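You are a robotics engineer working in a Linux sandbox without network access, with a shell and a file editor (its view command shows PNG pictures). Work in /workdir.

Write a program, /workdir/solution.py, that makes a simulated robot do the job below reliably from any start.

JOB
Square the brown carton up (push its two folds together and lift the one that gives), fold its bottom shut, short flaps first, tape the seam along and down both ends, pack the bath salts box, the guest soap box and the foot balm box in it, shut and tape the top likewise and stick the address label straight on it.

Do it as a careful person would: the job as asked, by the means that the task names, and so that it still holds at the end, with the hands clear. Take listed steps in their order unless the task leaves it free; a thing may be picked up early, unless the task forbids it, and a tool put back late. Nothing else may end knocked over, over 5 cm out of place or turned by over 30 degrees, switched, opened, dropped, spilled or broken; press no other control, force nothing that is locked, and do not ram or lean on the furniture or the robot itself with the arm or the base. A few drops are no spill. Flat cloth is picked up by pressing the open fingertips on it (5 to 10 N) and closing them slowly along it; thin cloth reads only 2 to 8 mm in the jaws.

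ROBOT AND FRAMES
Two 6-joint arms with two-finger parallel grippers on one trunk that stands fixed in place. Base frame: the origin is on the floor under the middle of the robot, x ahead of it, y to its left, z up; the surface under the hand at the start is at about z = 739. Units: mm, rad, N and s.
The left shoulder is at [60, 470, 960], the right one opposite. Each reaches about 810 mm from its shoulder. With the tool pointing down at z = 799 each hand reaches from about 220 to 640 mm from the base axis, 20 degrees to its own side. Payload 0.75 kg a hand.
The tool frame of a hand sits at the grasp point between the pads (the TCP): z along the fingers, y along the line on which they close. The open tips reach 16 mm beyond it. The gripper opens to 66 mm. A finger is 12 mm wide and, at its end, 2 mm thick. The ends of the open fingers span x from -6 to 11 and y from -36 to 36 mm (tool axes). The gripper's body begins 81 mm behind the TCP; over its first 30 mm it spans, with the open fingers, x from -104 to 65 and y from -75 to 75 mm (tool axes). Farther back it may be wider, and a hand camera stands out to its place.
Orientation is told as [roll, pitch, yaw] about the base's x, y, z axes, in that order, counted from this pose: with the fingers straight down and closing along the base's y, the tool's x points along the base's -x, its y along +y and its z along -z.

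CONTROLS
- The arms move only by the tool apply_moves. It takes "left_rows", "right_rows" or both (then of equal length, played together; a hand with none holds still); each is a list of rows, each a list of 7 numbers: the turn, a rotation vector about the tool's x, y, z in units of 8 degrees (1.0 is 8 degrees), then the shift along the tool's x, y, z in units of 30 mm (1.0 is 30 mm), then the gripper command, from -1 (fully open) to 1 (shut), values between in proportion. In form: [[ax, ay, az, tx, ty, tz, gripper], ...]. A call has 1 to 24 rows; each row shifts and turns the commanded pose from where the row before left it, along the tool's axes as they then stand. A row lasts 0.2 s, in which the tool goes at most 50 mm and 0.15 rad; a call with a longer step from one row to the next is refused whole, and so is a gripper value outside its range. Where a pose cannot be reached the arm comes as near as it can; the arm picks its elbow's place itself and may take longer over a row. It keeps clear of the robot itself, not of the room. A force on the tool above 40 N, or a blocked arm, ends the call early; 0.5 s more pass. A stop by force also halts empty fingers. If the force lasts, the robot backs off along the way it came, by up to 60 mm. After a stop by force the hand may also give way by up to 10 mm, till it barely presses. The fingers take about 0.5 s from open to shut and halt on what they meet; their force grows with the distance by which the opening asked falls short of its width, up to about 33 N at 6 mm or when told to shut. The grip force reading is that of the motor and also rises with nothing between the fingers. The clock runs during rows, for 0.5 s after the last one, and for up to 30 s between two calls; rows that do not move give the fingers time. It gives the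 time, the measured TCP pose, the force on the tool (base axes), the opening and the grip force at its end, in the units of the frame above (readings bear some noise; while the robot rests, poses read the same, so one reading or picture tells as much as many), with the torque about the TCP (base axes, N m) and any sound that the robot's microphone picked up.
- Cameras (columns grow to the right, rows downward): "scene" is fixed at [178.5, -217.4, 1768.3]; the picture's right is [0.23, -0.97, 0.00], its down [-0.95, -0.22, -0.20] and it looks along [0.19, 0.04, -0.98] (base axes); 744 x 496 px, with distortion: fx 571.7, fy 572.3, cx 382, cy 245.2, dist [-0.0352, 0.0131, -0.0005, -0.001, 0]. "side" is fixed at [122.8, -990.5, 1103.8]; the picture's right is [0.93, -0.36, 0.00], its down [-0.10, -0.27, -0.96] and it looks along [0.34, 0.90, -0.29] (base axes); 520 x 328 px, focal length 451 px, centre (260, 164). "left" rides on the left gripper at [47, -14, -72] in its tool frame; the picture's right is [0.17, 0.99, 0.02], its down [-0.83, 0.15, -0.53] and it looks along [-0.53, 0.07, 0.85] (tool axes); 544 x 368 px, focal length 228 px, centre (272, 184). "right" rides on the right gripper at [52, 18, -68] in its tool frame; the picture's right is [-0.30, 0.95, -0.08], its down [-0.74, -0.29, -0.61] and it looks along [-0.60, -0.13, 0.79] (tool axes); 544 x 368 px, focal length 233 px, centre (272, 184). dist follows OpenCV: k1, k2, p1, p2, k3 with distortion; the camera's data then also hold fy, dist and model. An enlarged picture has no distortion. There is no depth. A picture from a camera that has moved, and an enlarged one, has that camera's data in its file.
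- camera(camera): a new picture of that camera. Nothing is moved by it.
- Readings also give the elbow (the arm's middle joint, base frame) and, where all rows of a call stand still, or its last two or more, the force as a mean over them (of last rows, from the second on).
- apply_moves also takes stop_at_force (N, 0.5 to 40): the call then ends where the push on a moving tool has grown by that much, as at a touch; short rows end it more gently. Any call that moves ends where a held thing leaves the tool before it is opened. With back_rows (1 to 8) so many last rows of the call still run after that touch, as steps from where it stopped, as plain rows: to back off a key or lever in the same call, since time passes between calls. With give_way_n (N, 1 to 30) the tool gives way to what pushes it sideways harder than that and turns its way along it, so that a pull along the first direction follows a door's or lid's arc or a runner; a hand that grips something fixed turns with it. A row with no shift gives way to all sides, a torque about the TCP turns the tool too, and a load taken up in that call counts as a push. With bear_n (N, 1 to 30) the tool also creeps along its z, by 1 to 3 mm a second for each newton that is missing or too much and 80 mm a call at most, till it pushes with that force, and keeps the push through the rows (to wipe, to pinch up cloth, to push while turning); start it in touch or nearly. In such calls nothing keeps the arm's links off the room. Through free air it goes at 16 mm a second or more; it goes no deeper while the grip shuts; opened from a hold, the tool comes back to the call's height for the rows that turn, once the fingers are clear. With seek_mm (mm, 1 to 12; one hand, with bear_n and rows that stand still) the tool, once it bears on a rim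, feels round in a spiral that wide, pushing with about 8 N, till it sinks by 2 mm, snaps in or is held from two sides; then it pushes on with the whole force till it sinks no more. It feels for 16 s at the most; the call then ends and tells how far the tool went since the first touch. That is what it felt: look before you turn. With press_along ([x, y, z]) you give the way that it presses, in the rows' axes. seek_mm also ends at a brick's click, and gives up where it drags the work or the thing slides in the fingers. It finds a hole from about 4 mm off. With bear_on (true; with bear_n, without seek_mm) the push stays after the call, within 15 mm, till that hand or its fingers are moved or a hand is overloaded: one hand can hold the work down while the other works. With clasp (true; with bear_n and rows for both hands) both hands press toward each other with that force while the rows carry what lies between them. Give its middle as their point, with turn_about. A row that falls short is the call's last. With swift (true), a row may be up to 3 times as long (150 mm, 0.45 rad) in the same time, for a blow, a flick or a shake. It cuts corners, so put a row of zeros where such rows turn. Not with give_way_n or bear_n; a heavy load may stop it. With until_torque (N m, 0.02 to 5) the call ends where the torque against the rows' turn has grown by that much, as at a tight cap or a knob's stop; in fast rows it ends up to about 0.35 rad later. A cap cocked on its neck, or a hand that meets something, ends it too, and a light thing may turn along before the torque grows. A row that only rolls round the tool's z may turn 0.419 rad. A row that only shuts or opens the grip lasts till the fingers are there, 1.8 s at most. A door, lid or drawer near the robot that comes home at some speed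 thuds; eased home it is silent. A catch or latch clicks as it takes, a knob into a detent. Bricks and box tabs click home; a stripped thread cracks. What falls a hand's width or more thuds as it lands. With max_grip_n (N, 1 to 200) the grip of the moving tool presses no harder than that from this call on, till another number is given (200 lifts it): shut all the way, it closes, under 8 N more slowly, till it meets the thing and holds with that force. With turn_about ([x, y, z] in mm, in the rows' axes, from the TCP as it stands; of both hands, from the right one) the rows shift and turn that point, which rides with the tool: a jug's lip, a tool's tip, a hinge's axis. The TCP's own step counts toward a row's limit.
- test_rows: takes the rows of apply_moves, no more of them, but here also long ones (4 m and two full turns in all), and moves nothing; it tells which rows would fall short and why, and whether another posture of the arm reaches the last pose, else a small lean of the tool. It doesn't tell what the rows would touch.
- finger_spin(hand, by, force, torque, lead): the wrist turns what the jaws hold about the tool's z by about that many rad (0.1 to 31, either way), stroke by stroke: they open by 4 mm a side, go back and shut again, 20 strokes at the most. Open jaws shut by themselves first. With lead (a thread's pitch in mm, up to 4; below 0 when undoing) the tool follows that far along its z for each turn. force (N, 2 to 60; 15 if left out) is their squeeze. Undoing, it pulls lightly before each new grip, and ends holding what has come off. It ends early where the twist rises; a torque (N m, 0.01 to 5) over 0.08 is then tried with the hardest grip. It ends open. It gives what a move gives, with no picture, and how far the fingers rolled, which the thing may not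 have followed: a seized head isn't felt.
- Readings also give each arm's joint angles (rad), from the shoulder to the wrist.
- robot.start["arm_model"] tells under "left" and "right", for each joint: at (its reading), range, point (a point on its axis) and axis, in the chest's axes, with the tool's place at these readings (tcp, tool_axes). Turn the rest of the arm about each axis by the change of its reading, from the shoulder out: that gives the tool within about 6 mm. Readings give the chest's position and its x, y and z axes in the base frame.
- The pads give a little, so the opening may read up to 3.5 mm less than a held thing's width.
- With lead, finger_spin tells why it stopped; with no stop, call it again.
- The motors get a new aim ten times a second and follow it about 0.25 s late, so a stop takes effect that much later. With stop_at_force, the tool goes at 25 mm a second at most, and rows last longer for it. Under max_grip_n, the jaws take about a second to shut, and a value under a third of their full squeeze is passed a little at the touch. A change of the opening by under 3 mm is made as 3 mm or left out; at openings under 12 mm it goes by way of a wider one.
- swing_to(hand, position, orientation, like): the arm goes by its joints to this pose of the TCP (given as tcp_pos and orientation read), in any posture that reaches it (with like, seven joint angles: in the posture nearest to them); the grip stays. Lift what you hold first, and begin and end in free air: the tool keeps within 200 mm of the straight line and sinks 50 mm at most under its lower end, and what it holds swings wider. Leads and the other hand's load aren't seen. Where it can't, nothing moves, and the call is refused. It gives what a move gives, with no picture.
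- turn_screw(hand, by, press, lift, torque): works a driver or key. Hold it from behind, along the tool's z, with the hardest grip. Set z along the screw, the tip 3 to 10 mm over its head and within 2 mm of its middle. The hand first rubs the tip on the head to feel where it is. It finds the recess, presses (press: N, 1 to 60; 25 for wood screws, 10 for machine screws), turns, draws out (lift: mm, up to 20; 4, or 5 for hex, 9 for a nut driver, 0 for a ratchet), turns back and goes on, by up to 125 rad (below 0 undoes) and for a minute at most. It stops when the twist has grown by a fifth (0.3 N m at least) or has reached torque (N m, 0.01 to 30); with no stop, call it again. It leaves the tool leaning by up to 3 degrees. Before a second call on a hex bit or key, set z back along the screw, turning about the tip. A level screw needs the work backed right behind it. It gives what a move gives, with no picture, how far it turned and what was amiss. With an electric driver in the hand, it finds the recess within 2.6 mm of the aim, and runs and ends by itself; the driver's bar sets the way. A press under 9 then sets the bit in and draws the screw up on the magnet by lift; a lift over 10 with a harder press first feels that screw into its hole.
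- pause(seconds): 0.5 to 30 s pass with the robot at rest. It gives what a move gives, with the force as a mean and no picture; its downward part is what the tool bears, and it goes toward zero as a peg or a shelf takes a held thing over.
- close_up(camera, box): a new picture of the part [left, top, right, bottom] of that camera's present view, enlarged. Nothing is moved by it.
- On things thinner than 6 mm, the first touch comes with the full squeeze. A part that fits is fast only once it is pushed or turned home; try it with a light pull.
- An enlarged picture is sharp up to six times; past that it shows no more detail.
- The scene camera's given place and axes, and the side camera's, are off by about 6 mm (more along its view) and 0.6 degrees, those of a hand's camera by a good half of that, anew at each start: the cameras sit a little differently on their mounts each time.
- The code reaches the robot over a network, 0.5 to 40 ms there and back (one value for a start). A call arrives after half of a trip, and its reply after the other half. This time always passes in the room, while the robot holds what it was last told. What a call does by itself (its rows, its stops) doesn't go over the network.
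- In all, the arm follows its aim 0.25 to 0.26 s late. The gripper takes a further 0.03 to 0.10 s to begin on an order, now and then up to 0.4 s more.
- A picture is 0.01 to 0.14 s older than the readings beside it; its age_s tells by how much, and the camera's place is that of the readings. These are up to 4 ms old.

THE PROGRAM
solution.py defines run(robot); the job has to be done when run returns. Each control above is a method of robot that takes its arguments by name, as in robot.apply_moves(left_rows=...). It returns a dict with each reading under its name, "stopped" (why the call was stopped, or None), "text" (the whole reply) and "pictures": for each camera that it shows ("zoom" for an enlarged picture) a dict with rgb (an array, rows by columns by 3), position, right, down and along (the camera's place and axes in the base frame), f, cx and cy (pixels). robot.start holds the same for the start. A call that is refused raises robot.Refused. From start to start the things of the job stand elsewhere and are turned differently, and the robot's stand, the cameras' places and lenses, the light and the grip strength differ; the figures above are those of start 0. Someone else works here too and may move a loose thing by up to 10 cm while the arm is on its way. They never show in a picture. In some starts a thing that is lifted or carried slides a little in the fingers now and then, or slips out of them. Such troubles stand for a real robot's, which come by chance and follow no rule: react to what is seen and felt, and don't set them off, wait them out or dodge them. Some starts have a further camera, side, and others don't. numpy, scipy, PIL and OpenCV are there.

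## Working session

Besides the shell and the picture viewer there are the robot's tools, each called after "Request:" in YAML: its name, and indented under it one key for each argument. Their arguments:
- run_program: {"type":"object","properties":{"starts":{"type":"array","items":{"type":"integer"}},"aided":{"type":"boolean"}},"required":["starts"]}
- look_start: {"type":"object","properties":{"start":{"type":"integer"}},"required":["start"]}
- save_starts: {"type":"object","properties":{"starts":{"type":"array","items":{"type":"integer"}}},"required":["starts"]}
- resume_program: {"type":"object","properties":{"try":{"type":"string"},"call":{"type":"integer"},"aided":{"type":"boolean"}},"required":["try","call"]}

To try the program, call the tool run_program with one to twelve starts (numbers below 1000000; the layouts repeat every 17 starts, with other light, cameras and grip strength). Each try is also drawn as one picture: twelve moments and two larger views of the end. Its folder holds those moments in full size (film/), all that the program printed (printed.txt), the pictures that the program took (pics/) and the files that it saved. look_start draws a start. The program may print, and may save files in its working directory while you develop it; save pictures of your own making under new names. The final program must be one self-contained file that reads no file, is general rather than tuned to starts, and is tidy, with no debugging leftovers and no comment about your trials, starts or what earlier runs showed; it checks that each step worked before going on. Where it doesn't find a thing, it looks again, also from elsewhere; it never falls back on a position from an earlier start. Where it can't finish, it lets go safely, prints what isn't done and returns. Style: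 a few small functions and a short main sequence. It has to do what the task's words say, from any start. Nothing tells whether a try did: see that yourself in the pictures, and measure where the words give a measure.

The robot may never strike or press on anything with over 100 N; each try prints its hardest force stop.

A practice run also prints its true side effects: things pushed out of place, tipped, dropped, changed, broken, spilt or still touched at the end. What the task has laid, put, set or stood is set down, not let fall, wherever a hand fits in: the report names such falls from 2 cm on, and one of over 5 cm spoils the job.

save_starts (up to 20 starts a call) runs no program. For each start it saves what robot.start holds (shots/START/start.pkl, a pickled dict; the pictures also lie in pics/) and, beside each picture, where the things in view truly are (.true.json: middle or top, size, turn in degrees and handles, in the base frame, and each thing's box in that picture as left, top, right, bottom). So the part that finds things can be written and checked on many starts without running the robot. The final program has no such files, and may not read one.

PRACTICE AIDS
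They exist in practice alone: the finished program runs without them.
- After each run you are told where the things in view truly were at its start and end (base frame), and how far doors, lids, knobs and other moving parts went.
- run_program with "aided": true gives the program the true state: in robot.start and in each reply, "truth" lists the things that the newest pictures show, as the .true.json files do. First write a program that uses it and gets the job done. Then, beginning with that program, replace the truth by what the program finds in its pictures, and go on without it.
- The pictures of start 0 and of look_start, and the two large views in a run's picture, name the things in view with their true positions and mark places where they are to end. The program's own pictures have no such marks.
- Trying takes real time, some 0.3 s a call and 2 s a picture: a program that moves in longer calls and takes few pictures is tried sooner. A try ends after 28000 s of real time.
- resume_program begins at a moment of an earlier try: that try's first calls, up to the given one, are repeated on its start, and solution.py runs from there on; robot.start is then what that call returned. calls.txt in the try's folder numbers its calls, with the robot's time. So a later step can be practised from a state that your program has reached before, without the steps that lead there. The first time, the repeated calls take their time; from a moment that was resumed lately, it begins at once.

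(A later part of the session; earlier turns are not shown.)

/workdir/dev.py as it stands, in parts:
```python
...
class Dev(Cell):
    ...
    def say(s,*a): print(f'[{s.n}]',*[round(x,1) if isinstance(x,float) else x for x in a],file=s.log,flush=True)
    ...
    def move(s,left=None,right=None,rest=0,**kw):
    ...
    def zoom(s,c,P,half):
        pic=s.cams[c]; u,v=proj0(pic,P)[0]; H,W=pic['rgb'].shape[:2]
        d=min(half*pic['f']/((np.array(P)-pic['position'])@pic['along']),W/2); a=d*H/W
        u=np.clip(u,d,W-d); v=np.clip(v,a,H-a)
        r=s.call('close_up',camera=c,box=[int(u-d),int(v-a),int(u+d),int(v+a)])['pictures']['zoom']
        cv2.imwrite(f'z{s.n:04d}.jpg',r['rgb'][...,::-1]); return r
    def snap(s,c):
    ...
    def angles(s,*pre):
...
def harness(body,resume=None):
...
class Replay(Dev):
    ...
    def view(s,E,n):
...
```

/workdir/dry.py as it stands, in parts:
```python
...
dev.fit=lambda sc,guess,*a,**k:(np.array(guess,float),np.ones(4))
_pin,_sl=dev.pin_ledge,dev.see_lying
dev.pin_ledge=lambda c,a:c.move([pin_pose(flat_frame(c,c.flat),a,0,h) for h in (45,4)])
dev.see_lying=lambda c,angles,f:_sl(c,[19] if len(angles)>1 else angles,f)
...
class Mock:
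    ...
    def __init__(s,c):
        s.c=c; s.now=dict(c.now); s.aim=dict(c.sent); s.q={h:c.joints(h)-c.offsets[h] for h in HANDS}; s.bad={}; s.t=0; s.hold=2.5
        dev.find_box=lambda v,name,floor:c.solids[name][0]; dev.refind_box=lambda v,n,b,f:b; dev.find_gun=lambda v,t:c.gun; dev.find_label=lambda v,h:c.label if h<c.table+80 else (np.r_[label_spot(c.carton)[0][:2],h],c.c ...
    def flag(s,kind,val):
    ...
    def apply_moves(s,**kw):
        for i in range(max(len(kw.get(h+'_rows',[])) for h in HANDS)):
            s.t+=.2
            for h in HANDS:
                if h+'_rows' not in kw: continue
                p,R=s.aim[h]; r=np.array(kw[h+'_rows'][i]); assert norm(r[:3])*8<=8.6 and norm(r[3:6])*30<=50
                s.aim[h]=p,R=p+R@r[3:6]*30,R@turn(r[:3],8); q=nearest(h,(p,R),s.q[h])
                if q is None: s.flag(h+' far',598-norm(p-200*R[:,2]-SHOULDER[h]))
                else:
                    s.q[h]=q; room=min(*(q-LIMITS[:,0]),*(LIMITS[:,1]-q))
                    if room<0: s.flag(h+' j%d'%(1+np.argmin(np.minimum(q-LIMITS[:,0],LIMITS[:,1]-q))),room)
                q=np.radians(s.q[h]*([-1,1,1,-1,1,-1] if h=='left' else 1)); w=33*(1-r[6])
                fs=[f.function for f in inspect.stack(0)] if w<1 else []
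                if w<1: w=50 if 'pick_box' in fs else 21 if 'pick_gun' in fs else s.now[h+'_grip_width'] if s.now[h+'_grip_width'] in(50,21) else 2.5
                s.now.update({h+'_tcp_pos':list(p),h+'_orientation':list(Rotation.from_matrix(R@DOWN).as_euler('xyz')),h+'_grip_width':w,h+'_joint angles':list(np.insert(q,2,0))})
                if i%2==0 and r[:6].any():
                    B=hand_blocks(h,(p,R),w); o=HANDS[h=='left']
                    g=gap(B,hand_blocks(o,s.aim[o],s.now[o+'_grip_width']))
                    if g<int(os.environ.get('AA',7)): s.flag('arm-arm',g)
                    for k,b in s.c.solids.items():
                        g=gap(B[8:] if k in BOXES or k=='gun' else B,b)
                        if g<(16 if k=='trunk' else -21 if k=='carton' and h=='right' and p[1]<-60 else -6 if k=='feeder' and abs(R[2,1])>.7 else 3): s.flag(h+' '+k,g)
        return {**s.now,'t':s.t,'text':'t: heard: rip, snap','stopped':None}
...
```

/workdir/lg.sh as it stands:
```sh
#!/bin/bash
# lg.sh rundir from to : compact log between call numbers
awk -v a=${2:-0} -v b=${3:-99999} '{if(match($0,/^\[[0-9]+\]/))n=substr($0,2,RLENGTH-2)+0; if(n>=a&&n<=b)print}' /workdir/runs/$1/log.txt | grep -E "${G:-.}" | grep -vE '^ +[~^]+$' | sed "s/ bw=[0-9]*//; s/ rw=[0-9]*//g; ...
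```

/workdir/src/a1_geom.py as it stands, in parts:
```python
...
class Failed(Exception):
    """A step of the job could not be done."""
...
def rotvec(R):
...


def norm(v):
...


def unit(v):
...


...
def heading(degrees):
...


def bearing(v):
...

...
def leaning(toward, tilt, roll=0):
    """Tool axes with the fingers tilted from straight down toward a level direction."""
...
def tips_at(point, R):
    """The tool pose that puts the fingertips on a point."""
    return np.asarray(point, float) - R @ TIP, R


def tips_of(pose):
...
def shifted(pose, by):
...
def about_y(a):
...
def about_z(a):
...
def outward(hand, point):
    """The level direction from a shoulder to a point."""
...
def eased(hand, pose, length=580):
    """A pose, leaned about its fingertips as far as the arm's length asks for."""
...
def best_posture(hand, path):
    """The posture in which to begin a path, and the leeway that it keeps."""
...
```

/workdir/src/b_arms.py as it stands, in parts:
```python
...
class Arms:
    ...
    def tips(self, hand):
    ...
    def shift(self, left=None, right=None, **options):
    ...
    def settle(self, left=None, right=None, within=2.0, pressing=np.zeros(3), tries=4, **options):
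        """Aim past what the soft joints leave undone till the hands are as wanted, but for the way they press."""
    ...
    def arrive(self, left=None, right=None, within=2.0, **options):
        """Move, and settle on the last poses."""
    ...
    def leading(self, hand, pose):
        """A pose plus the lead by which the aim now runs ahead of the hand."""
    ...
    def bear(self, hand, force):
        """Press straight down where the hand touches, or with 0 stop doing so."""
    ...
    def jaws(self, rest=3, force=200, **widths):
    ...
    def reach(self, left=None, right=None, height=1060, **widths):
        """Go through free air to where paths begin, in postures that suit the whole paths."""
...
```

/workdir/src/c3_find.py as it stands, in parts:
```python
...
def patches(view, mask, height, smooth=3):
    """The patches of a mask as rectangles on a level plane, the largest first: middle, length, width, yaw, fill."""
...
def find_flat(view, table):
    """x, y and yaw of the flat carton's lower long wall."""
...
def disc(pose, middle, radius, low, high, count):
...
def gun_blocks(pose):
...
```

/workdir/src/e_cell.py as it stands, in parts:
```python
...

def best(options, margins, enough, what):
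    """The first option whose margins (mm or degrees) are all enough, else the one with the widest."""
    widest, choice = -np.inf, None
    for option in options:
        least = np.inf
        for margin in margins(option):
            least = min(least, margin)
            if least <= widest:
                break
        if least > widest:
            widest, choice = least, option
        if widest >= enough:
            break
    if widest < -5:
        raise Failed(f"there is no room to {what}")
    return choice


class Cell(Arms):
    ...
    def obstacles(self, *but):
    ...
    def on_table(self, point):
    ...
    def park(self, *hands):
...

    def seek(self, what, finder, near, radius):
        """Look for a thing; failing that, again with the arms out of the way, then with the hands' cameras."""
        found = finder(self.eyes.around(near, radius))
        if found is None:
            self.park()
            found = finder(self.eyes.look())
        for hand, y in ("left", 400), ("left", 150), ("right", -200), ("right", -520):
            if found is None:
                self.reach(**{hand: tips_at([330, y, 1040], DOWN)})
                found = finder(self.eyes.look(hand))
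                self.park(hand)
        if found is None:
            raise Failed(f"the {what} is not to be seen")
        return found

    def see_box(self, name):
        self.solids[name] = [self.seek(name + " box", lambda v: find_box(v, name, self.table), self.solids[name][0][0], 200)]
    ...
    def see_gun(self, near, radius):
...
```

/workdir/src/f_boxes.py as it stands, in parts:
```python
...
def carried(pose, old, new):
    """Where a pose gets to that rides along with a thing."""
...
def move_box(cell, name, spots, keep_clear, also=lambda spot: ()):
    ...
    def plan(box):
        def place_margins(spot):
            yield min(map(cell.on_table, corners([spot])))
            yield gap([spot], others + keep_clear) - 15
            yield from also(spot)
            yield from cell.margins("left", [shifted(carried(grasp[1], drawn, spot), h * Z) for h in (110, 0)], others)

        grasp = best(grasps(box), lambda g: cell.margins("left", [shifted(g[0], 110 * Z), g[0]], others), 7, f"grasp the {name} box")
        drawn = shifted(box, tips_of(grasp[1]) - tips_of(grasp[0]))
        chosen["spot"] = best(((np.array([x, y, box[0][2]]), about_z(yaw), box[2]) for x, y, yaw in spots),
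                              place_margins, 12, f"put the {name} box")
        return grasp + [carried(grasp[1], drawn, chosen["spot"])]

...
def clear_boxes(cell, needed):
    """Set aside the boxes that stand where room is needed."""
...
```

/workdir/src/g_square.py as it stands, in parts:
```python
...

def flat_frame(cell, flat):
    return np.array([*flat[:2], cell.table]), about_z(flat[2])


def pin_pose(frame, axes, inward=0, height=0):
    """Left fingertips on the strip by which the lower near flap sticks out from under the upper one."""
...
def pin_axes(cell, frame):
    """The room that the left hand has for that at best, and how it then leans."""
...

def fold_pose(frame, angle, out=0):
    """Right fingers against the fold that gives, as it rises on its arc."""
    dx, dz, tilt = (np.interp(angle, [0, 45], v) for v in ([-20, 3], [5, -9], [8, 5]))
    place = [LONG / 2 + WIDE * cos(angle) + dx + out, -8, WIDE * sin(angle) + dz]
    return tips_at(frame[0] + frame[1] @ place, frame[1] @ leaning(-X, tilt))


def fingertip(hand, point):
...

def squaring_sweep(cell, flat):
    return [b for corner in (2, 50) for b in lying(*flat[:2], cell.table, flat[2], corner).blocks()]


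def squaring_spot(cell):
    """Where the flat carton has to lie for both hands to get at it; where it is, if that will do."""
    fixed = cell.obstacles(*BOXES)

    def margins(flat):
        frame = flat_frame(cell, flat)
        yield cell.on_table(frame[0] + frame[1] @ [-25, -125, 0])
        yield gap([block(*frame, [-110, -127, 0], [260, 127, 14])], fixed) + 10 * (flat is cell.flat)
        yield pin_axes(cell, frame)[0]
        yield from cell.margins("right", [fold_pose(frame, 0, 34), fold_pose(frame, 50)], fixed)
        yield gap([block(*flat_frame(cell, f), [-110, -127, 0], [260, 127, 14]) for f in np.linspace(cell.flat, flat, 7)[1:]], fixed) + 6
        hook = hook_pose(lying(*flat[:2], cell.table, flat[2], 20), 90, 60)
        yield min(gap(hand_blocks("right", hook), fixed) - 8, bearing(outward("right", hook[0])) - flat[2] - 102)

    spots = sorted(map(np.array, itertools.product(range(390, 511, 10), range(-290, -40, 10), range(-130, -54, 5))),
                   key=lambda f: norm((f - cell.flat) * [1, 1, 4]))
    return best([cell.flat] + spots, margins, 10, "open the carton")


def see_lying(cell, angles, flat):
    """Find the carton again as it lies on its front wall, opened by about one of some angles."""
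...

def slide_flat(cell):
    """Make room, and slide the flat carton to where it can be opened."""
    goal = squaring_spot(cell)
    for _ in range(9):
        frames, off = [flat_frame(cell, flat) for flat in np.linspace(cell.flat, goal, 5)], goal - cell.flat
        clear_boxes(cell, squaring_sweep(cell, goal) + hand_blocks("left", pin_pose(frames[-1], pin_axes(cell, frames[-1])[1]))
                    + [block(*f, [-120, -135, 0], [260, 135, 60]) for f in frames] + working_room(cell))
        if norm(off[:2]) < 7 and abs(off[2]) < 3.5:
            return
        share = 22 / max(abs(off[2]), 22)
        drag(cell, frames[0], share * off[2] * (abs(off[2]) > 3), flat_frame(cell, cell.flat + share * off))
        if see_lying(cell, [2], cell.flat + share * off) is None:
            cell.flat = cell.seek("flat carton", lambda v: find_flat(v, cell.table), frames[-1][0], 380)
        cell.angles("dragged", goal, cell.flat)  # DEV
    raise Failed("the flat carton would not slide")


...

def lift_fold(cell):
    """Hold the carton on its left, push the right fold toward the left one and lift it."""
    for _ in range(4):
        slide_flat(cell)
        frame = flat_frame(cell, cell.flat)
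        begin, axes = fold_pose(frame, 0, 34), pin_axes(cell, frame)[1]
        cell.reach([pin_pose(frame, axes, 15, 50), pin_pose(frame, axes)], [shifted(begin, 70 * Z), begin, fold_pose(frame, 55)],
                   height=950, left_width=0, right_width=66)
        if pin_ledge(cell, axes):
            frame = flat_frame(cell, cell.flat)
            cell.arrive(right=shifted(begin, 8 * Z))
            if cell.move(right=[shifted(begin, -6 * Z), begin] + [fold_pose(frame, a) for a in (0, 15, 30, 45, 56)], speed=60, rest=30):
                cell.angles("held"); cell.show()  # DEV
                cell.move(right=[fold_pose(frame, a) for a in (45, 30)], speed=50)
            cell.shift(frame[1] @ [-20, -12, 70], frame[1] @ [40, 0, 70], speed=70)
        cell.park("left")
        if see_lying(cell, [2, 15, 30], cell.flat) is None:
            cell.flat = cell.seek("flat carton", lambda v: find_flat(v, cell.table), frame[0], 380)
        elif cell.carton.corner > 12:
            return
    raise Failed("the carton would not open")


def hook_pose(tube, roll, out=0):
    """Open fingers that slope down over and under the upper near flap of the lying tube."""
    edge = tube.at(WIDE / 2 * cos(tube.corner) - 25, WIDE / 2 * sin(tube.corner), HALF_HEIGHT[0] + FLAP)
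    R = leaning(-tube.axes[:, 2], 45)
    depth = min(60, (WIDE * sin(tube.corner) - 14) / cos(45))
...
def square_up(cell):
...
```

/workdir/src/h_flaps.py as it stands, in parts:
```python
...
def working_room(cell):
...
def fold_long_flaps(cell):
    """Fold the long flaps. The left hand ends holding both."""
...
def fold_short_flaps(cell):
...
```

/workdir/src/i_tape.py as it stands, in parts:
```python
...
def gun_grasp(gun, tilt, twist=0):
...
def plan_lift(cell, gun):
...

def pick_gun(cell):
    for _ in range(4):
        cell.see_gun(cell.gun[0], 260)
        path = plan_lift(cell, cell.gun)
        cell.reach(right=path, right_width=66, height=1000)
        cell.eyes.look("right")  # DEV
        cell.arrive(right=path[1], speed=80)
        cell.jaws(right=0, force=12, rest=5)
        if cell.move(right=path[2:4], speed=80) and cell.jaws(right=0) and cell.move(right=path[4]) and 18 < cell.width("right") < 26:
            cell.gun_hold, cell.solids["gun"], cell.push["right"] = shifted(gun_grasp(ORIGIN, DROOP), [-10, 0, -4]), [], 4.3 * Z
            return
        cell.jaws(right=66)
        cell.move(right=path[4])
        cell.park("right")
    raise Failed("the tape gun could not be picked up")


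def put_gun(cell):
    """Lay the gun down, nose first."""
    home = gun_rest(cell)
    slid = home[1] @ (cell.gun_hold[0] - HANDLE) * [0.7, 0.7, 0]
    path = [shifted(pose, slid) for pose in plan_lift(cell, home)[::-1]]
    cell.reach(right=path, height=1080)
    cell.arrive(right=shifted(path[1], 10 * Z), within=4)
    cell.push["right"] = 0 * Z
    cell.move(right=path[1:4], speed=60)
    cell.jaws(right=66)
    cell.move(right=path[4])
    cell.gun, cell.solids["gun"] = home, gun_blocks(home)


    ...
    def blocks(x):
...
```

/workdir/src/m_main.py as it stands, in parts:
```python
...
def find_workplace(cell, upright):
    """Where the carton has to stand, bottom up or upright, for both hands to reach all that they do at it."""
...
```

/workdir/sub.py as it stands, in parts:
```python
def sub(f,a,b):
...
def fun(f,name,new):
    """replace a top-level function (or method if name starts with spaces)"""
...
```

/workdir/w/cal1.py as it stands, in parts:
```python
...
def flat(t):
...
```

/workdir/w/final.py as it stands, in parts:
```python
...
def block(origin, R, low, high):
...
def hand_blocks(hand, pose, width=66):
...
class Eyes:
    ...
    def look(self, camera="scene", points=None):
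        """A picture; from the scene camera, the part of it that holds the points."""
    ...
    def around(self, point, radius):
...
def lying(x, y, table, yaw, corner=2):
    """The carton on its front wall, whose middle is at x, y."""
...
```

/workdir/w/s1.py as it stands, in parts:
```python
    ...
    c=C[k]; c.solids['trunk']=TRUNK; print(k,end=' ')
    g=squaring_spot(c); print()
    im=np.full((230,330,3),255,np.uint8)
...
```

```bash
cd /workdir && cp -r src w/src_097 && python3 - <<'EOF'
from sub import *
# ---- seeking
fun('e_cell','    seek','''
    def seek(self, what, finder, near, radius):
        """Look for a thing; failing that, again with the free arms out of the way, then with their cameras."""
        found, free = finder(self.eyes.around(near, radius)), [hand for hand in HANDS if not self.push[hand].any()]
        if found is None and free:
            self.park(*free)
            found = finder(self.eyes.around(near, radius + 120))
        for hand, y in sorted(LOOKOUTS, key=lambda lookout: abs(lookout[1] - near[1])):
            if found is None and hand in free:
                self.reach(**{hand: tips_at([np.clip(near[0] - 130, 300, 420), y, 1040], DOWN)})
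                found = finder(self.eyes.look(hand))
                self.park(hand)
        if found is None:
            raise Failed(f"the {what} is not to be seen")
        return found
''')
sub('e_cell','def best(options','''LOOKOUTS = ("left", 400), ("left", 150), ("right", -200), ("right", -470), ("right", -700)


def best(options''')
fun('c3_find','find_gun','''
def refind_gun(view, gun):
    """The tape gun that lies about where it lay, by its red handle and hub."""
    def pose(x):
        return np.r_[x[:2], gun[0][2]], about_z(x[2])

    mask = view.mask(RED)
    x, seen = fit(lambda x: [(view, view.pose, gun_blocks(pose(x))[:1] + disc(pose(x), ROLL, 37, 23, 25, 9), mask)],
                  [*gun[0][:2], bearing(gun[1][:, 0])], [20, 20, 10], (12, 5), step=4)
    refind_gun.dbg = x, seen  # DEV
    return pose(x) if seen[0] > 0.45 else None


def find_gun(view, table):
    """The pose of the tape gun as it lies on its side: x runs from the handle to the roller."""
    mask = view.mask(RED)
    hubs = [p for p in patches(view, mask, table + 53) if abs(p[1] - 74) < 14 and abs(p[2] - 74) < 20]
    handles = [p for p in patches(view, mask, table + 29) if 70 < p[1] < 160 and 18 < p[2] < 55]
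    for hub, handle in itertools.product(hubs, handles):
        R = about_z(handle[3] + 180 * (heading(handle[3]) @ (hub[0] - handle[0]) < 0))
        if gun := refind_gun(view, (hub[0] - R @ ROLL - 24 * Z, R)):
            return gun
''')
# ---- gun
fun('i_tape','pick_gun','''
def pick_gun(cell):
    at_home = cell.gun is cell.gun_home
    for again in range(6):
        before, path = cell.gun, plan_lift(cell, cell.gun)
        cell.reach(right=path, right_width=66, height=1000)
        if (seen := refind_gun(cell.eyes.look("right"), cell.gun)) or again % 2:
            cell.say("gun", seen and (before[1].T @ (seen[0] - before[0]), rotvec(seen[1] @ before[1].T)[2]), refind_gun.dbg[1] * 100)  # DEV
            path = [carried(pose, before, seen or before) for pose in path]
            cell.arrive(right=path[1], speed=80)
            cell.jaws(right=0, force=12, rest=5)
            if cell.move(right=path[2:4], speed=80) and cell.jaws(right=0) and cell.move(right=path[4]) and 18 < cell.width("right") < 26:
                cell.gun_hold, cell.solids["gun"], cell.push["right"] = shifted(gun_grasp(ORIGIN, DROOP), [-10, 0, -4]), [], 4.3 * Z
                return
            at_home = False
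            cell.jaws(right=66)
            cell.move(right=path[4])
        cell.park("right")
        cell.see_gun(cell.gun[0], 260)
        cell.gun_home = cell.gun if at_home else cell.gun_home
    raise Failed("the tape gun could not be picked up")
''')
fun('i_tape','put_gun','''
def put_gun(cell, place):
    """Lay the gun down, nose first."""
    slid = place[1] @ (cell.gun_hold[0] - HANDLE) * [0.7, 0.7, 0]
    path = [shifted(pose, slid) for pose in plan_lift(cell, place)[::-1]]
    cell.reach(right=path, height=min(1080, cell.aim["right"][0][2] + 60))
    cell.arrive(right=shifted(path[1], 10 * Z), within=4)
    cell.push["right"] = 0 * Z
    cell.move(right=path[1:4], speed=60)
    cell.jaws(right=66)
    cell.move(right=path[4])
    cell.gun, cell.solids["gun"] = place, gun_blocks(place)


def clear_gun(cell, needed):
    """Lay the gun aside for the time being, if it lies where room is needed."""
    def margins(place):
        yield gap(gun_blocks(place), needed) - 10
        yield gap(gun_blocks(place), cell.obstacles("gun")) - 10
        yield norm((place[0] + place[1] @ HANDLE - SHOULDER["right"])[:2]) - 250
        yield 620 - norm((place[0] + place[1] @ HANDLE - SHOULDER["right"])[:2])

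    if gap(cell.solids["gun"], needed) < 5:
        shifts = sorted(itertools.product(range(-60, 61, 20), range(0, -221, -20), [0]), key=norm)
        place = best((shifted(cell.gun_home, by) for by in shifts), margins, 15, "lay the tape gun aside")
        pick_gun(cell)
        put_gun(cell, place)
''')
sub('i_tape','''150)
    put_gun(cell)''','''150)
    put_gun(cell, cell.gun_home if cell.carton.flaps[4] else cell.gun)''')
sub('m_main','put_gun(cell)','put_gun(cell, cell.gun)')
fun('m_main','gun_rest','')
# ---- squaring
fun('g_square','fold_pose','''
def fold_pose(frame, angle, out=0):
    """The right hand's lower finger under the fold that gives, as it rises on its arc."""
    dx, dz = (np.interp(angle, [0, 15, 56], v) for v in ([-14, -14, -8], [1.5, -10, -8]))
    place = np.array([LONG / 2 + WIDE * cos(angle) + dx + out, -15, WIDE * sin(angle) + dz]) + about_y(35) @ [-33, 0, 0]
    return tips_at(frame[0] + frame[1] @ place, frame[1] @ leaning(-X, 35, ROLLF))
''')
sub('g_square','def flat_frame','''ROLLF = 90


def flat_block(frame, rim=0):
    return block(*frame, [-110 - rim, -127 - rim, 0], [260 + rim, 127 + rim, 14])


def flat_frame''')
fun('g_square','fingertip','')
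fun('g_square','squaring_sweep','''
def squaring_room(cell, flat):
    """The room that it takes to slide the carton to a place and to open it there."""
    frame = flat_frame(cell, flat)
    return ([flat_block(flat_frame(cell, f), 8) for f in np.linspace(cell.flat, flat, 5)] + lying(*flat[:2], cell.table, flat[2], 50).blocks()
            + hand_blocks("left", pin_pose(frame, pin_axes(cell, frame)[1])) + hand_blocks("right", fold_pose(frame, 0, 28)))


def squaring_margins(cell, flat):
    """The room that both hands have at the flat carton."""
    frame, fixed = flat_frame(cell, flat), cell.obstacles("gun", *BOXES)
    yield cell.on_table(frame[0] + frame[1] @ [-25, -125, 0]) + 5
    yield gap([flat_block(frame)], fixed) + 8
    hook = hook_pose(lying(*flat[:2], cell.table, flat[2], 20), 90, 60)
    yield min(gap(hand_blocks("right", hook), fixed) - 12, 3 * (bearing(outward("right", hook[0])) - flat[2] - 107))
    yield pin_axes(cell, frame)[0] - 4
    yield from cell.margins("right", [fold_pose(frame, 0, 28), fold_pose(frame, 50)], fixed)
''')
fun('g_square','squaring_spot','''
def squaring_spot(cell):
    """The nearest place where both hands can get at the flat carton."""
    def margins(flat):
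        yield from squaring_margins(cell, flat)
        yield gap([flat_block(flat_frame(cell, f)) for f in np.linspace(cell.flat, flat, 7)[1:]], cell.obstacles("gun", *BOXES)) + 12

    spots = sorted(map(np.array, itertools.product(range(390, 511, 10), range(-290, -40, 10), range(-130, -54, 5))),
                   key=lambda f: norm((f - cell.flat) * [1, 1, 4]))
    return best(spots, margins, 14, "open the carton")
''')
fun('g_square','drag','''
def shove(cell, goal):
    """Push the flat carton at that place of its rim from which it gets nearest to a goal."""
    (origin, R), (target, T), options = flat_frame(cell, cell.flat), flat_frame(cell, goal), []
    wanted = R.T @ (target + 75 * T[:, 0] - origin) - 75 * X + GYRATION * np.radians(goal[2] - cell.flat[2]) * Z
    for inward, depth, width in (Y, 127, 185), (-Y, 127, 185), (X, 185, 127), (-X, 185, 127):
        for offset in np.linspace(-1, 1, 7) * (width - 30):
            motion = inward + offset / GYRATION * Z
            travel = min(wanted @ motion, 80)
            point = origin + R @ (75 * X - (depth + 7) * inward + offset * np.cross(inward, Z) + 10 * X * abs(inward[1]) + 4 * Z)
            options += [(wanted @ unit(motion), 66 * (offset == 0), [
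                eased("right", tips_at(point + R @ inward * d + h * Z, leaning(R @ inward, tilt, roll)))
                for d, h in ((-12, 40), (-12, 0), (travel, 0), (travel - 12, 0), (travel - 12, 50))]) for tilt in (0, -24) for roll in (0, 180)]
    options.sort(key=lambda option: -option[0])

    def margins(option):
        yield from cell.margins("right", option[2], cell.obstacles("trunk"), option[1])
        yield gap(hand_blocks("right", option[2][1], option[1]), TRUNK) - 16

    _, width, path = best((o for o in options if o[0] > 1), margins, 6, "slide the flat carton")
    cell.reach(right=path, right_width=width, height=900)
    cell.arrive(right=path[1])
    cell.move(right=[cell.leading("right", pose) for pose in path[2:]], speed=60)
    arm, push = tips_of(path[1]) - origin - 75 * R[:, 0], tips_of(path[3]) - tips_of(path[1])
    swivel = np.cross(arm, push)[2] / (GYRATION ** 2 + np.cross(arm, unit(push))[2] ** 2)
    middle = origin + 75 * R[:, 0] + push - swivel * np.cross(arm, unit(push))[2] * unit(push)
    yaw = cell.flat[2] + np.degrees(swivel)
    cell.say("shove", R.T @ arm, R.T @ push)  # DEV
    return np.r_[(middle - 75 * heading(yaw))[:2], yaw]
''')
sub('g_square','ROLLF = 90','ROLLF = 90\nGYRATION = 150')
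fun('g_square','slide_flat','''
def slide_flat(cell):
    """Make room, and slide the flat carton to where it can be opened."""
    for _ in range(12):
        ready = min(squaring_margins(cell, cell.flat)) > 4
        goal = cell.flat if ready else squaring_spot(cell)
        clear_boxes(cell, squaring_room(cell, goal) + working_room(cell))
        clear_gun(cell, squaring_room(cell, goal) + working_room(cell))
        if ready:
            return
        expected = shove(cell, goal)
        if see_lying(cell, [2], expected) is None:
            cell.flat = cell.seek("flat carton", lambda v: find_flat(v, cell.table), flat_frame(cell, goal)[0], 380)
        cell.angles("shoved", goal, expected, cell.flat)  # DEV
    raise Failed("the flat carton would not slide")
''')
sub('g_square','fold_pose(frame, 0, 34), pin','fold_pose(frame, 0, 28), pin')
sub('g_square','frame[1] @ [40, 0, 70]','frame[1] @ [60, 0, 50]')
sub('dry.py','dev.find_gun=lambda v,t:c.gun;','dev.find_gun=lambda v,t:c.gun; dev.refind_gun=lambda v,g:g; dev.refind_gun.dbg=0,0;')
EOF
cat > solution.py <<'EOF'
import sys; sys.path.insert(0,'/workdir')
from dev import *
def body(b):
    import dev; dev.ROLLF=int(os.environ.get('RF',90))
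    L=[]; b.say=lambda *a:L.append(' '.join(str(np.round(x).astype(int)[:2]) for x in a[1:])) if a[0]=='shove' else 0
    try: b.workplace = find_workplace(b, upright=False); lift_fold(b)
    finally: b.robot.bad[(' '.join(L)+' gun '+str((b.gun[0]-b.gun_home[0])[:2].round()),'')]=0
run=harness(body)
EOF
export OMP_NUM_THREADS=1; RF=90 python3 dry.py 5 8; RF=-90 python3 dry.py 5 8
```

```text
5: t=43 calls=31  gun [  0. -40.] 0  
8: t=47 calls=34  gun [ -40. -120.] 0  
5: t=44 calls=31  gun [  0. -40.] 0  
8: t=47 calls=34  gun [ -40. -120.] 0  
```

```bash
cd /workdir && export OMP_NUM_THREADS=1; time RF=90 python3 dry.py | sed 's/  */ /g; s/\[ /[/g' | cut -c1-230; python3 -c "
from dev import *
for r in 90,-90: R=about_z(-90)@leaning(-X,35,r); print(r,R[:,0],best_posture('right',[tips_at([450,-400,760],R)]))"
```

```text
0: t=88 calls=66 [-93 -146] [0 80] [204 -97] [-80 0] [-145 -146] [0 31] gun [0. -40.] 0 
1: t=71 calls=54 [10 -146] [0 49] gun [0. -100.] 0 
2: t=109 calls=82 left far -4 pick_box:39<move_box:77; [-42 -146] [0 80] [204 0] [-32 0] gun [40. -80.] 0 
3: t=60 calls=42 [204 -97] [-32 0] [-145 -146] [0 27] gun [0. 0.] 0 
4: t=88 calls=60 [113 -146] [0 60] [204 97] [-67 0] gun [-40. -60.] 0 
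5: t=43 calls=31 gun [0. -40.] 0 
6: t=29 calls=20 [10 -146] [0 22] gun [0. 0.] 0 
7: t=86 calls=54 [204 -32] [-65 0] [-42 -146] [0 26] gun [0. -60.] 0 
8: t=47 calls=34 gun [-40. -120.] 0 
9: t=61 calls=40 gun [-20. -100.] 0 
10: t=79 calls=58 left far -19 pick_box:39<move_box:77; [204 -97] [-80 0] [-145 -146] [0 52] gun [0. 0.] 0 
11: t=80 calls=53 [204 0] [-57 0] [-145 -146] [0 80] [-93 -146] [0 80] [204 0] [-14 0] gun [0. 0.] 0 
12: t=50 calls=34 [10 -146] [0 17] gun [60. -40.] 0 
13: t=53 calls=38 [10 -146] [0 72] gun [-60. -60.] 0 
14: t=99 calls=79 right leaflet -3 shove:101<slide_flat:120; [204 65] [-79 0] [-42 146] [0 -57] [-145 -146] [0 34] gun [0. 0.] 0 
15: t=68 calls=48 [204 32] [-78 0] [10 -146] [0 80] gun [0. 0.] 0 
16: t=63 calls=42 [-204 97] [80 0] [10 -146] [0 35] gun [0. -40.] 0 
90 [-1. -0. -0.] (array([ -7.8,  33.6, 109.5,  45.7,  52.6, -41.4]), 36.4183696385366)
-90 [ 1. -0. -0.] (array([ -7.9,  33. , 110.7,  46. ,  52.1, 137.9]), 36.97793280752655)
real	0m27.601s
user	0m51.495s
sys	0m0.132s
```

```bash
cd /workdir && python3 - <<'EOF'
from sub import *
sub('f_boxes','[shifted(g[0], 110 * Z), g[0]], others), 7','[shifted(g[0], 70 * Z), g[0], shifted(g[1], 110 * Z)], others), 7')
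sub('g_square','ROLLF = 90\n','')
sub('g_square','ROLLF','90')
EOF
grep "done 0" runs/097_start25/log.txt
cat > solution.py <<'EOF'
import sys; sys.path.insert(0,'/workdir')
from dev import *
def body(b):
    b.workplace = find_workplace(b, upright=False); slide_flat(b)
    frame = flat_frame(b, b.flat)
    begin, axes = fold_pose(frame, 0, 28), pin_axes(b, frame)[1]
    b.reach([pin_pose(frame, axes, 15, 50), pin_pose(frame, axes)], [shifted(begin, 70 * Z), begin, fold_pose(frame, 55)], height=950, left_width=0, right_width=66)
    b.say('ready',rotvec(axes@DOWN))
    def T(h='left'): return (10*frame[1].T@(b.tips(h)-frame[0])).round()
    for inward in -9,-4,-2,0,2,4,7:
        b.move([pin_pose(frame, axes, inward, h) for h in (30, 14)], rest=1)
        b.settle(pin_pose(frame, axes, inward), within=1, pressing=Z); t0=T()
        b.shift(-9*Z,speed=30,rest=1); t1=T()
        b.bear('left',7); b.angles(inward,t0,t1,T())
        b.bear('left',0)
    b.move([pin_pose(frame, axes, 4, h) for h in (30, 14)], rest=1)
    b.settle(pin_pose(frame, axes, 4), within=1, pressing=Z); b.shift(-9*Z,speed=30); b.bear('left',16)
    b.arrive(right=shifted(begin, 8 * Z))
    b.trace=lambda i:(T(),T('right')-330*about_y(35)@-X)
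    b.move(right=[shifted(begin, -6 * Z), begin] + [fold_pose(frame, a) for a in (0, 7, 15, 30, 45, 56)], speed=60, rest=30)
    b.zoom('scene',frame[0],220); b.snap('left')
run=harness(body,('097_start25',49))
EOF
export OMP_NUM_THREADS=1; python3 dry.py
```

```text
[49] == done 0 survey 
t=65 calls=105  
```

Request:
resume_program:
  try: "097_start25"
  call: 49
  aided: true

```text
start 25: the program ran to its end; ended at 200 s after 88 calls; force stops 0; side effects: none; picture: runs/100_start25/film.png
truly, at the start (base frame, mm): brown carton middle [495.0, -66.0, 741.0], turned -76.0 degrees; bath salts box middle [458.0, 141.0, 758.0], turned -160.0 degrees; brown carton inside top [451.0, -77.0, 818.0], turned -76.0 degrees; guest soap box middle [328.0, 153.0, 754.0], turned -63.0 degrees; foot balm box middle [361.0, 325.0, 756.0], turned 5.0 degrees; address label middle [503.0, 329.0, 814.0], turned -91.0 degrees; label feeder middle [529.0, 328.0, 777.0], turned -91.0 degrees; brown carton left bottom flap middle [404.0, -53.0, 747.0], turned to 0.0 degrees (shut 90.0, open 0.0); brown carton front bottom flap middle [408.0, -88.0, 741.0], turned to 0.0 degrees (shut 90.0, open 0.0); brown carton left wall middle [486.0, -32.0, 747.0], turned to 2.0 degrees (shut 90.0, open 0.0); brown carton back bottom flap middle [445.0, -233.0, 750.0], turned to 0.0 degrees (shut 90.0, open 0.0); brown carton left top flap middle [569.0, -11.0, 747.0], turned to 0.0 degrees (shut 90.0, open 0.0); brown carton right bottom flap middle [457.0, -266.0, 744.0], turned to -0.0 degrees (shut 90.0, open 0.0); brown carton back wall middle [531.0, -212.0, 750.0], turned to 178.0 degrees (shut 90.0, open 0.0); brown carton front top flap middle [581.0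, -45.0, 741.0], turned to 0.0 degrees (shut 90.0, open 0.0)
truly, at the end (base frame, mm): brown carton middle [492.0, -28.0, 741.0], turned -77.0 degrees; bath salts box middle [458.0, 141.0, 758.0], turned -160.0 degrees; brown carton inside top [449.0, -38.0, 818.0], turned -77.0 degrees; guest soap box middle [328.0, 153.0, 754.0], turned -63.0 degrees; foot balm box middle [361.0, 325.0, 756.0], turned 5.0 degrees; address label middle [503.0, 329.0, 814.0], turned -91.0 degrees; brown carton front bottom flap middle [406.0, -48.0, 741.0], turned to 0.5 degrees (shut 90.0, open 0.0); brown carton left bottom flap middle [402.0, -13.0, 748.0], turned to -0.2 degrees (shut 90.0, open 0.0); brown carton left wall middle [484.0, 6.0, 747.0], turned to 2.0 degrees (shut 90.0, open 0.0); brown carton back wall middle [526.0, -174.0, 750.0], turned to 178.0 degrees (shut 90.0, open 0.0); brown carton back bottom flap middle [439.0, -194.0, 750.0], turned to -0.5 degrees (shut 90.0, open 0.0); brown carton right bottom flap middle [451.0, -228.0, 744.0], turned to 0.5 degrees (shut 90.0, open 0.0); brown carton back top flap middle [613.0, -155.0, 750.0], turned to -0.2 degrees (shut 90.0, open 0.0); brown carton left top flap middle [567.0, 25.0, 748.0], turned to -0.7 degrees (shut 90.0, open 0.0); brown carton front top flap middle [579.0, -8.0, 741.0], turned to 0.6 degrees (shut 90.0, open 0.0); red tape gun middle [687.0, -488.0, 768.0], turned -12.0 degrees
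truly, parts that move: brown carton left bottom flap turns from 90 (shut) to 0 (open) degrees: 0 at the start, -0.2 to 0.6 on the way, -0.2 at the end; brown carton front bottom flap turns from 90 (shut) to 0 (open) degrees: 0 at the start, -0.1 to 0.5 on the way, 0.5 at the end; brown carton left wall turns from 90 (shut) to 0 (open) degrees: 2 at the start, 2 to 2 on the way, 2 at the end; brown carton back bottom flap turns from 90 (shut) to 0 (open) degrees: 0 at the start, -0.5 to 0 on the way, -0.5 at the end; brown carton left top flap turns from 90 (shut) to 0 (open) degrees: 0 at the start, -0.7 to 0 on the way, -0.7 at the end; brown carton right bottom flap turns from 90 (shut) to 0 (open) degrees: -0 at the start, -0 to 0.5 on the way, 0.5 at the end; brown carton back wall turns from 90 (shut) to 0 (open) degrees: 178 at the start, 178 to 178 on the way, 178 at the end; brown carton front top flap turns from 90 (shut) to 0 (open) degrees: 0 at the start, 0 to 0.6 on the way, 0.6 at the end
```

```bash
cd /workdir && W=150 ./lg.sh 100_start25
```

```text
[52] gun (array([-0 -2 0]) np.float64(-09474392312932687)) [82]
[66] ready [27 -17 -4]
[74] -9 [-318 -1350 128] [-313 -1352 40] [-325 -1354 2] lw=2 | [495 -66 741 -76 0]
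[82] -4 [-325 -1295 126] [-320 -1298 31] [-319 -1295 3] lw=2
[88] -2 [-322 -1278 118] [-336 -1272 35] [-332 -1267 33] lw=2
[96] 0 [-321 -1245 128] [-310 -1245 45] [-307 -1243 35] lw=2 | [496 -68 741 -76 0]
[106] 2 [-326 -1234 118] [-289 -1240 86] [-308 -1244 35] lw=2
[114] 4 [-319 -1203 128] [-292 -1190 95] [-283 -1185 93] lw=2 | [498 -70 741 -76 0]
[122] 7 [-323 -1174 145] [-309 -1159 93] [-298 -1157 91] lw=2 | [500 -73 741 -75 0]
[137] END t 199 real 103
```

```bash
cd /workdir
python3 - <<'EOF'
from sub import *
fun('g_square','pin_ledge','''
def pin_ledge(cell, axes, inward):
    """Press on the lower flap's edge; the height at which the fingertips come to rest tells whether they have hit it."""
    for _ in range(6):
        before = cell.flat
        if see_lying(cell, [2], before) is None or norm(cell.flat - before) > 15:
            return False
        frame = flat_frame(cell, cell.flat)
        cell.move([pin_pose(frame, axes, inward, h) for h in (30, 14)], rest=1)
        cell.settle(pin_pose(frame, axes, inward), within=1.2, pressing=Z)
        cell.shift(-9 * Z, speed=30, rest=1)
        cell.bear("left", 8)
        height = cell.tips("left")[2] - cell.table
        cell.say("probe", inward, 10 * frame[1].T @ (cell.tips("left") - frame[0]), cell.flat)  # DEV
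        if 1.9 < height < 6.5:
            cell.bear("left", 16)
            return cell.shift(5 * frame[1][:, 1])
        inward += 3 if height < 4 else -2.5
        cell.bear("left", 0)
        cell.shift(45 * Z, speed=60)
    return False
''')
fun('g_square','lift_fold','''
def lift_fold(cell):
    """Hold the carton on its left, push the right fold toward the left one and lift it."""
    for inward in 0.5, 0.5, 2, 2, 4, 4:
        slide_flat(cell)
        frame = flat_frame(cell, cell.flat)
        begin, axes = fold_pose(frame, 0, 28), pin_axes(cell, frame)[1]
        cell.reach([pin_pose(frame, axes, 15, 50), pin_pose(frame, axes)], [shifted(begin, 70 * Z), begin, fold_pose(frame, 55)],
                   height=950, left_width=0, right_width=66)
        if pin_ledge(cell, axes, inward):
            frame = flat_frame(cell, cell.flat)
            begin = fold_pose(frame, 0, 28)
            cell.arrive(right=shifted(begin, 8 * Z))
            cell.trace = lambda i: (10 * frame[1].T @ (cell.tips("left") - frame[0]), 10 * frame[1].T @ (cell.tips("right") - frame[0]) + 330 * about_y(35) @ X)  # DEV
            if cell.move(right=[shifted(begin, -4 * Z), begin] + [fold_pose(frame, a) for a in (0, 7, 15, 30, 45, 56)], speed=60, rest=30):
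                cell.angles("held", 10 * frame[1].T @ (cell.tips("left") - frame[0]))  # DEV
                cell.move(right=[fold_pose(frame, a) for a in (45, 30, 22)], speed=50)
            cell.bear("left", 0)
            cell.move([pin_pose(frame, axes, *step) for step in ((-8, 6), (-14, 70))],
                      [fold_pose(frame, 22, 30), shifted(fold_pose(frame, 22, 50), 70 * Z)], speed=80)
        cell.park("left")
        if see_lying(cell, [2, 15, 30], cell.flat) is None:
            cell.flat = cell.seek("flat carton", lambda v: find_flat(v, cell.table), frame[0], 380)
        elif cell.carton.corner > 12:
            return
    raise Failed("the carton would not open")
''')
sub('dry.py','lambda c,a:c.move','lambda c,a,i:c.move')
EOF
cat > solution.py <<'EOF'
import sys; sys.path.insert(0,'/workdir')
from dev import *
def body(b):
    b.tracing=1
    square_up(b); b.park(); b.say('squared'); b.tracing=0; fold_short_flaps(b); b.tracing=1; fold_long_flaps(b)
run=harness(body,('100_start25',66))
EOF
export OMP_NUM_THREADS=1; python3 dry.py
```

```text
t=165 calls=116  
```

Request:
resume_program:
  try: "100_start25"
  call: 66
  aided: true

```text
start 25: the program ran to its end; ended at 390 s after 131 calls; force stops 0; side effects: none; picture: runs/101_start25/film.png
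truly, at the start (base frame, mm): brown carton middle [495.0, -66.0, 741.0], turned -76.0 degrees; bath salts box middle [458.0, 141.0, 758.0], turned -160.0 degrees; brown carton inside top [451.0, -77.0, 818.0], turned -76.0 degrees; guest soap box middle [328.0, 153.0, 754.0], turned -63.0 degrees; foot balm box middle [361.0, 325.0, 756.0], turned 5.0 degrees; address label middle [503.0, 329.0, 814.0], turned -91.0 degrees; label feeder middle [529.0, 328.0, 777.0], turned -91.0 degrees; brown carton left bottom flap middle [404.0, -53.0, 747.0], turned to 0.0 degrees (shut 90.0, open 0.0); brown carton front bottom flap middle [408.0, -88.0, 741.0], turned to 0.0 degrees (shut 90.0, open 0.0); brown carton left wall middle [486.0, -32.0, 747.0], turned to 2.0 degrees (shut 90.0, open 0.0); brown carton back bottom flap middle [445.0, -233.0, 750.0], turned to 0.0 degrees (shut 90.0, open 0.0); brown carton left top flap middle [569.0, -11.0, 747.0], turned to 0.0 degrees (shut 90.0, open 0.0); brown carton right bottom flap middle [457.0, -266.0, 744.0], turned to -0.0 degrees (shut 90.0, open 0.0); brown carton back wall middle [531.0, -212.0, 750.0], turned to 178.0 degrees (shut 90.0, open 0.0); brown carton front top flap middle [581.0, -45.0, 741.0], turned to 0.0 degrees (shut 90.0, open 0.0)
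truly, at the end (base frame, mm): brown carton middle [342.0, -199.0, 866.0], turned -49.0 degrees; bath salts box middle [458.0, 141.0, 758.0], turned -160.0 degrees; brown carton inside top [400.0, -148.0, 910.0], turned -49.0 degrees; guest soap box middle [328.0, 153.0, 754.0], turned -63.0 degrees; foot balm box middle [361.0, 325.0, 756.0], turned 5.0 degrees; address label middle [503.0, 329.0, 814.0], turned -91.0 degrees; brown carton right bottom flap middle [452.0, -205.0, 909.0], turned to 94.7 degrees (shut 90.0, open 0.0); brown carton back bottom flap middle [461.0, -103.0, 955.0], turned to 0.8 degrees (shut 90.0, open 0.0); brown carton front bottom flap middle [342.0, -199.0, 955.0], turned to -0.5 degrees (shut 90.0, open 0.0); brown carton right wall middle [476.0, -235.0, 866.0], turned to 87.4 degrees (shut 90.0, open 0.0); brown carton left bottom flap middle [352.0, -97.0, 911.0], turned to 92.3 degrees (shut 90.0, open 0.0); brown carton back wall middle [462.0, -102.0, 866.0], turned to 92.6 degrees (shut 90.0, open 0.0); brown carton left wall middle [328.0, -67.0, 866.0], turned to 87.4 degrees (shut 90.0, open 0.0); brown carton back top flap middle [461.0, -102.0, 777.0], turned to 0.4 degrees (shut 90.0, open 0.0); brown carton front top flap middle [343.0, -199.0, 777.0], turned to 0.7 degrees (shut 90.0, open 0.0); brown carton left top flap middle [328.0, -67.0, 781.0], turned to 1.1 degrees (shut 90.0, open 0.0)
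truly, parts that move: brown carton left bottom flap turns from 90 (shut) to 0 (open) degrees: 0 at the start, -0.1 to 152.2 on the way, 92.3 at the end; brown carton front bottom flap turns from 90 (shut) to 0 (open) degrees: 0 at the start, -1.4 to 0 on the way, -0.5 at the end; brown carton left wall turns from 90 (shut) to 0 (open) degrees: 2 at the start, 2 to 135 on the way, 87.4 at the end; brown carton back bottom flap turns from 90 (shut) to 0 (open) degrees: 0 at the start, -4.1 to 1.7 on the way, 0.8 at the end; brown carton left top flap turns from 90 (shut) to 0 (open) degrees: 0 at the start, -0.1 to 2.5 on the way, 1.1 at the end; brown carton right bottom flap turns from 90 (shut) to 0 (open) degrees: -0 at the start, -0.3 to 152.2 on the way, 94.7 at the end; brown carton back wall turns from 90 (shut) to 0 (open) degrees: 178 at the start, 45 to 178 on the way, 92.6 at the end; brown carton front top flap turns from 90 (shut) to 0 (open) degrees: 0 at the start, -0.6 to 1.5 on the way, 0.7 at the end
```

```bash
cd /workdir && W=130 ./lg.sh 101_start25
```

```text
[74] probe 0 [-304 -1262 34] [492 -69 -76]
[80] [-310 -1258 33] [2749 -144 18] lw=2 | [494 -66 741 -76 0]
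[81] [-310 -1260 33] [2747 -144 24] lw=2
[82] [-311 -1259 33] [2561 -131 23] lw=2
[83] [-311 -1260 33] [2549 -158 110] lw=6
[84] [-311 -1259 33] [2535 -166 232] lw=10
[85] [-312 -1257 33] [2415 -154 610] lw=26
[86] [-312 -1257 33] [2206 -154 928] lw=40
[88] [-312 -1257 33] [1950 -149 1134] lw=53
[88] held [-312 -1257 33] lw=53
[95] lifted [493 -67 -76] 20 lw=21
[99] hooked lw=19 | [497 -64 741 -75 0]
[99] r tips [452 -199 773] e [-2 -2 -1] F [-3 -2 4] w 65
[102] pinched 2 bbf=-4 ftf=2 lw=22 | [542 -50 823 -74 40]
[103] hanging lw=30 | [327 -50 946 -69 90]
[103] (array([-35 13 120 62 -51 -40]) 1775403204410182)
[108] over lw=135 | [411 -305 940 -66 89]
[108] l tips [373 -165 984] e [-21 -7 -5] F [-8 12 0] w 0
[108] r tips [454 -147 1030] e [14 -19 -1] F [-0 -11 -2] w 3
[112] down bbf=2 | [357 -216 868 -49 91]
[112] r tips [456 -102 953] e [-4 5 12] F [7 7 8] w 2
[115] squared
[116] seen 1 [408 -170 -49 90 0 0 0 0] [76] [426 -166 835] | [354 -218 866 -49 90]
[125] seen 1 [416 -168 -47 87 0 0 0 65] [86] [420 -165 866] btf=2 lbf=23 | [362 -216 866 -47 90]
[136] seen 1 [415 -169 -47 87 0 22 0 65] [75] [419 -166 866] btf=2 lbf=23 rbf=23
[142] [0 48 17] [2 34 -0] btf=3 lbf=75 rbf=24 | [332 -183 866 -52 90]
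[145] seen 1 [398 -150 -51 88 0 23 0 42] [78] [401 -147 866] lbf=43 rbf=24 | [340 -194 866 -51 90]
[151] [-0 36 -22] [-0 45 -10] lbf=129 rbf=107
[154] seen 1 [396 -150 -50 87 0 14 0 60] [79] [399 -146 866] lbf=76 rbf=62 | [338 -193 866 -51 90]
[161] 20 [0 5 -29] lbf=150 rbf=62 | [339 -191 866 -50 90]
[164] seen 1 [397 -147 -50 87 0 15 0 89] [83] [400 -144 866] rbf=62
[170] [-0 36 -22] [0 44 -10] lbf=129 rbf=107
[173] seen 1 [397 -148 -50 87 0 64 0 51] [81] [400 -144 866] rbf=64
[181] STOP ['stopped in row 1 (right hand): the held thing left the tool; the commanded pose is now the measured one']
[181] 19 [2 6 -29] lbf=152 rbf=64
[184] seen 1 [396 -147 -48 87 0 63 0 56] [85] [400 -143 866] rbf=64
[194] STOP ['stopped in row 1 (right hand): the held thing left the tool; the commanded pose is now the measured one']
[194] 21 [-2 3 -29] rbf=150 | [342 -199 866 -49 90]
[197] seen 1 [398 -154 -48 87 0 94 0 48] [84] [402 -150 866] rbf=95
[197] Traceback (most recent call last):
 File "/workdir/dev.py" line 78 in run
 try: body(b)
 File "solution.py" line 5 in body
 square_up(b); b.park(); b.say('squared'); b.tracing=0; fold_short_flaps(b); b.tracing=1; fold_long_flaps(b)
 File "/workdir/src/h_flaps.py" line 192 in fold_short_flaps
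 raise Failed("the short flaps would not stay down")
dev.Failed: the short flaps would not stay down
[197] END t 389 real 289
```

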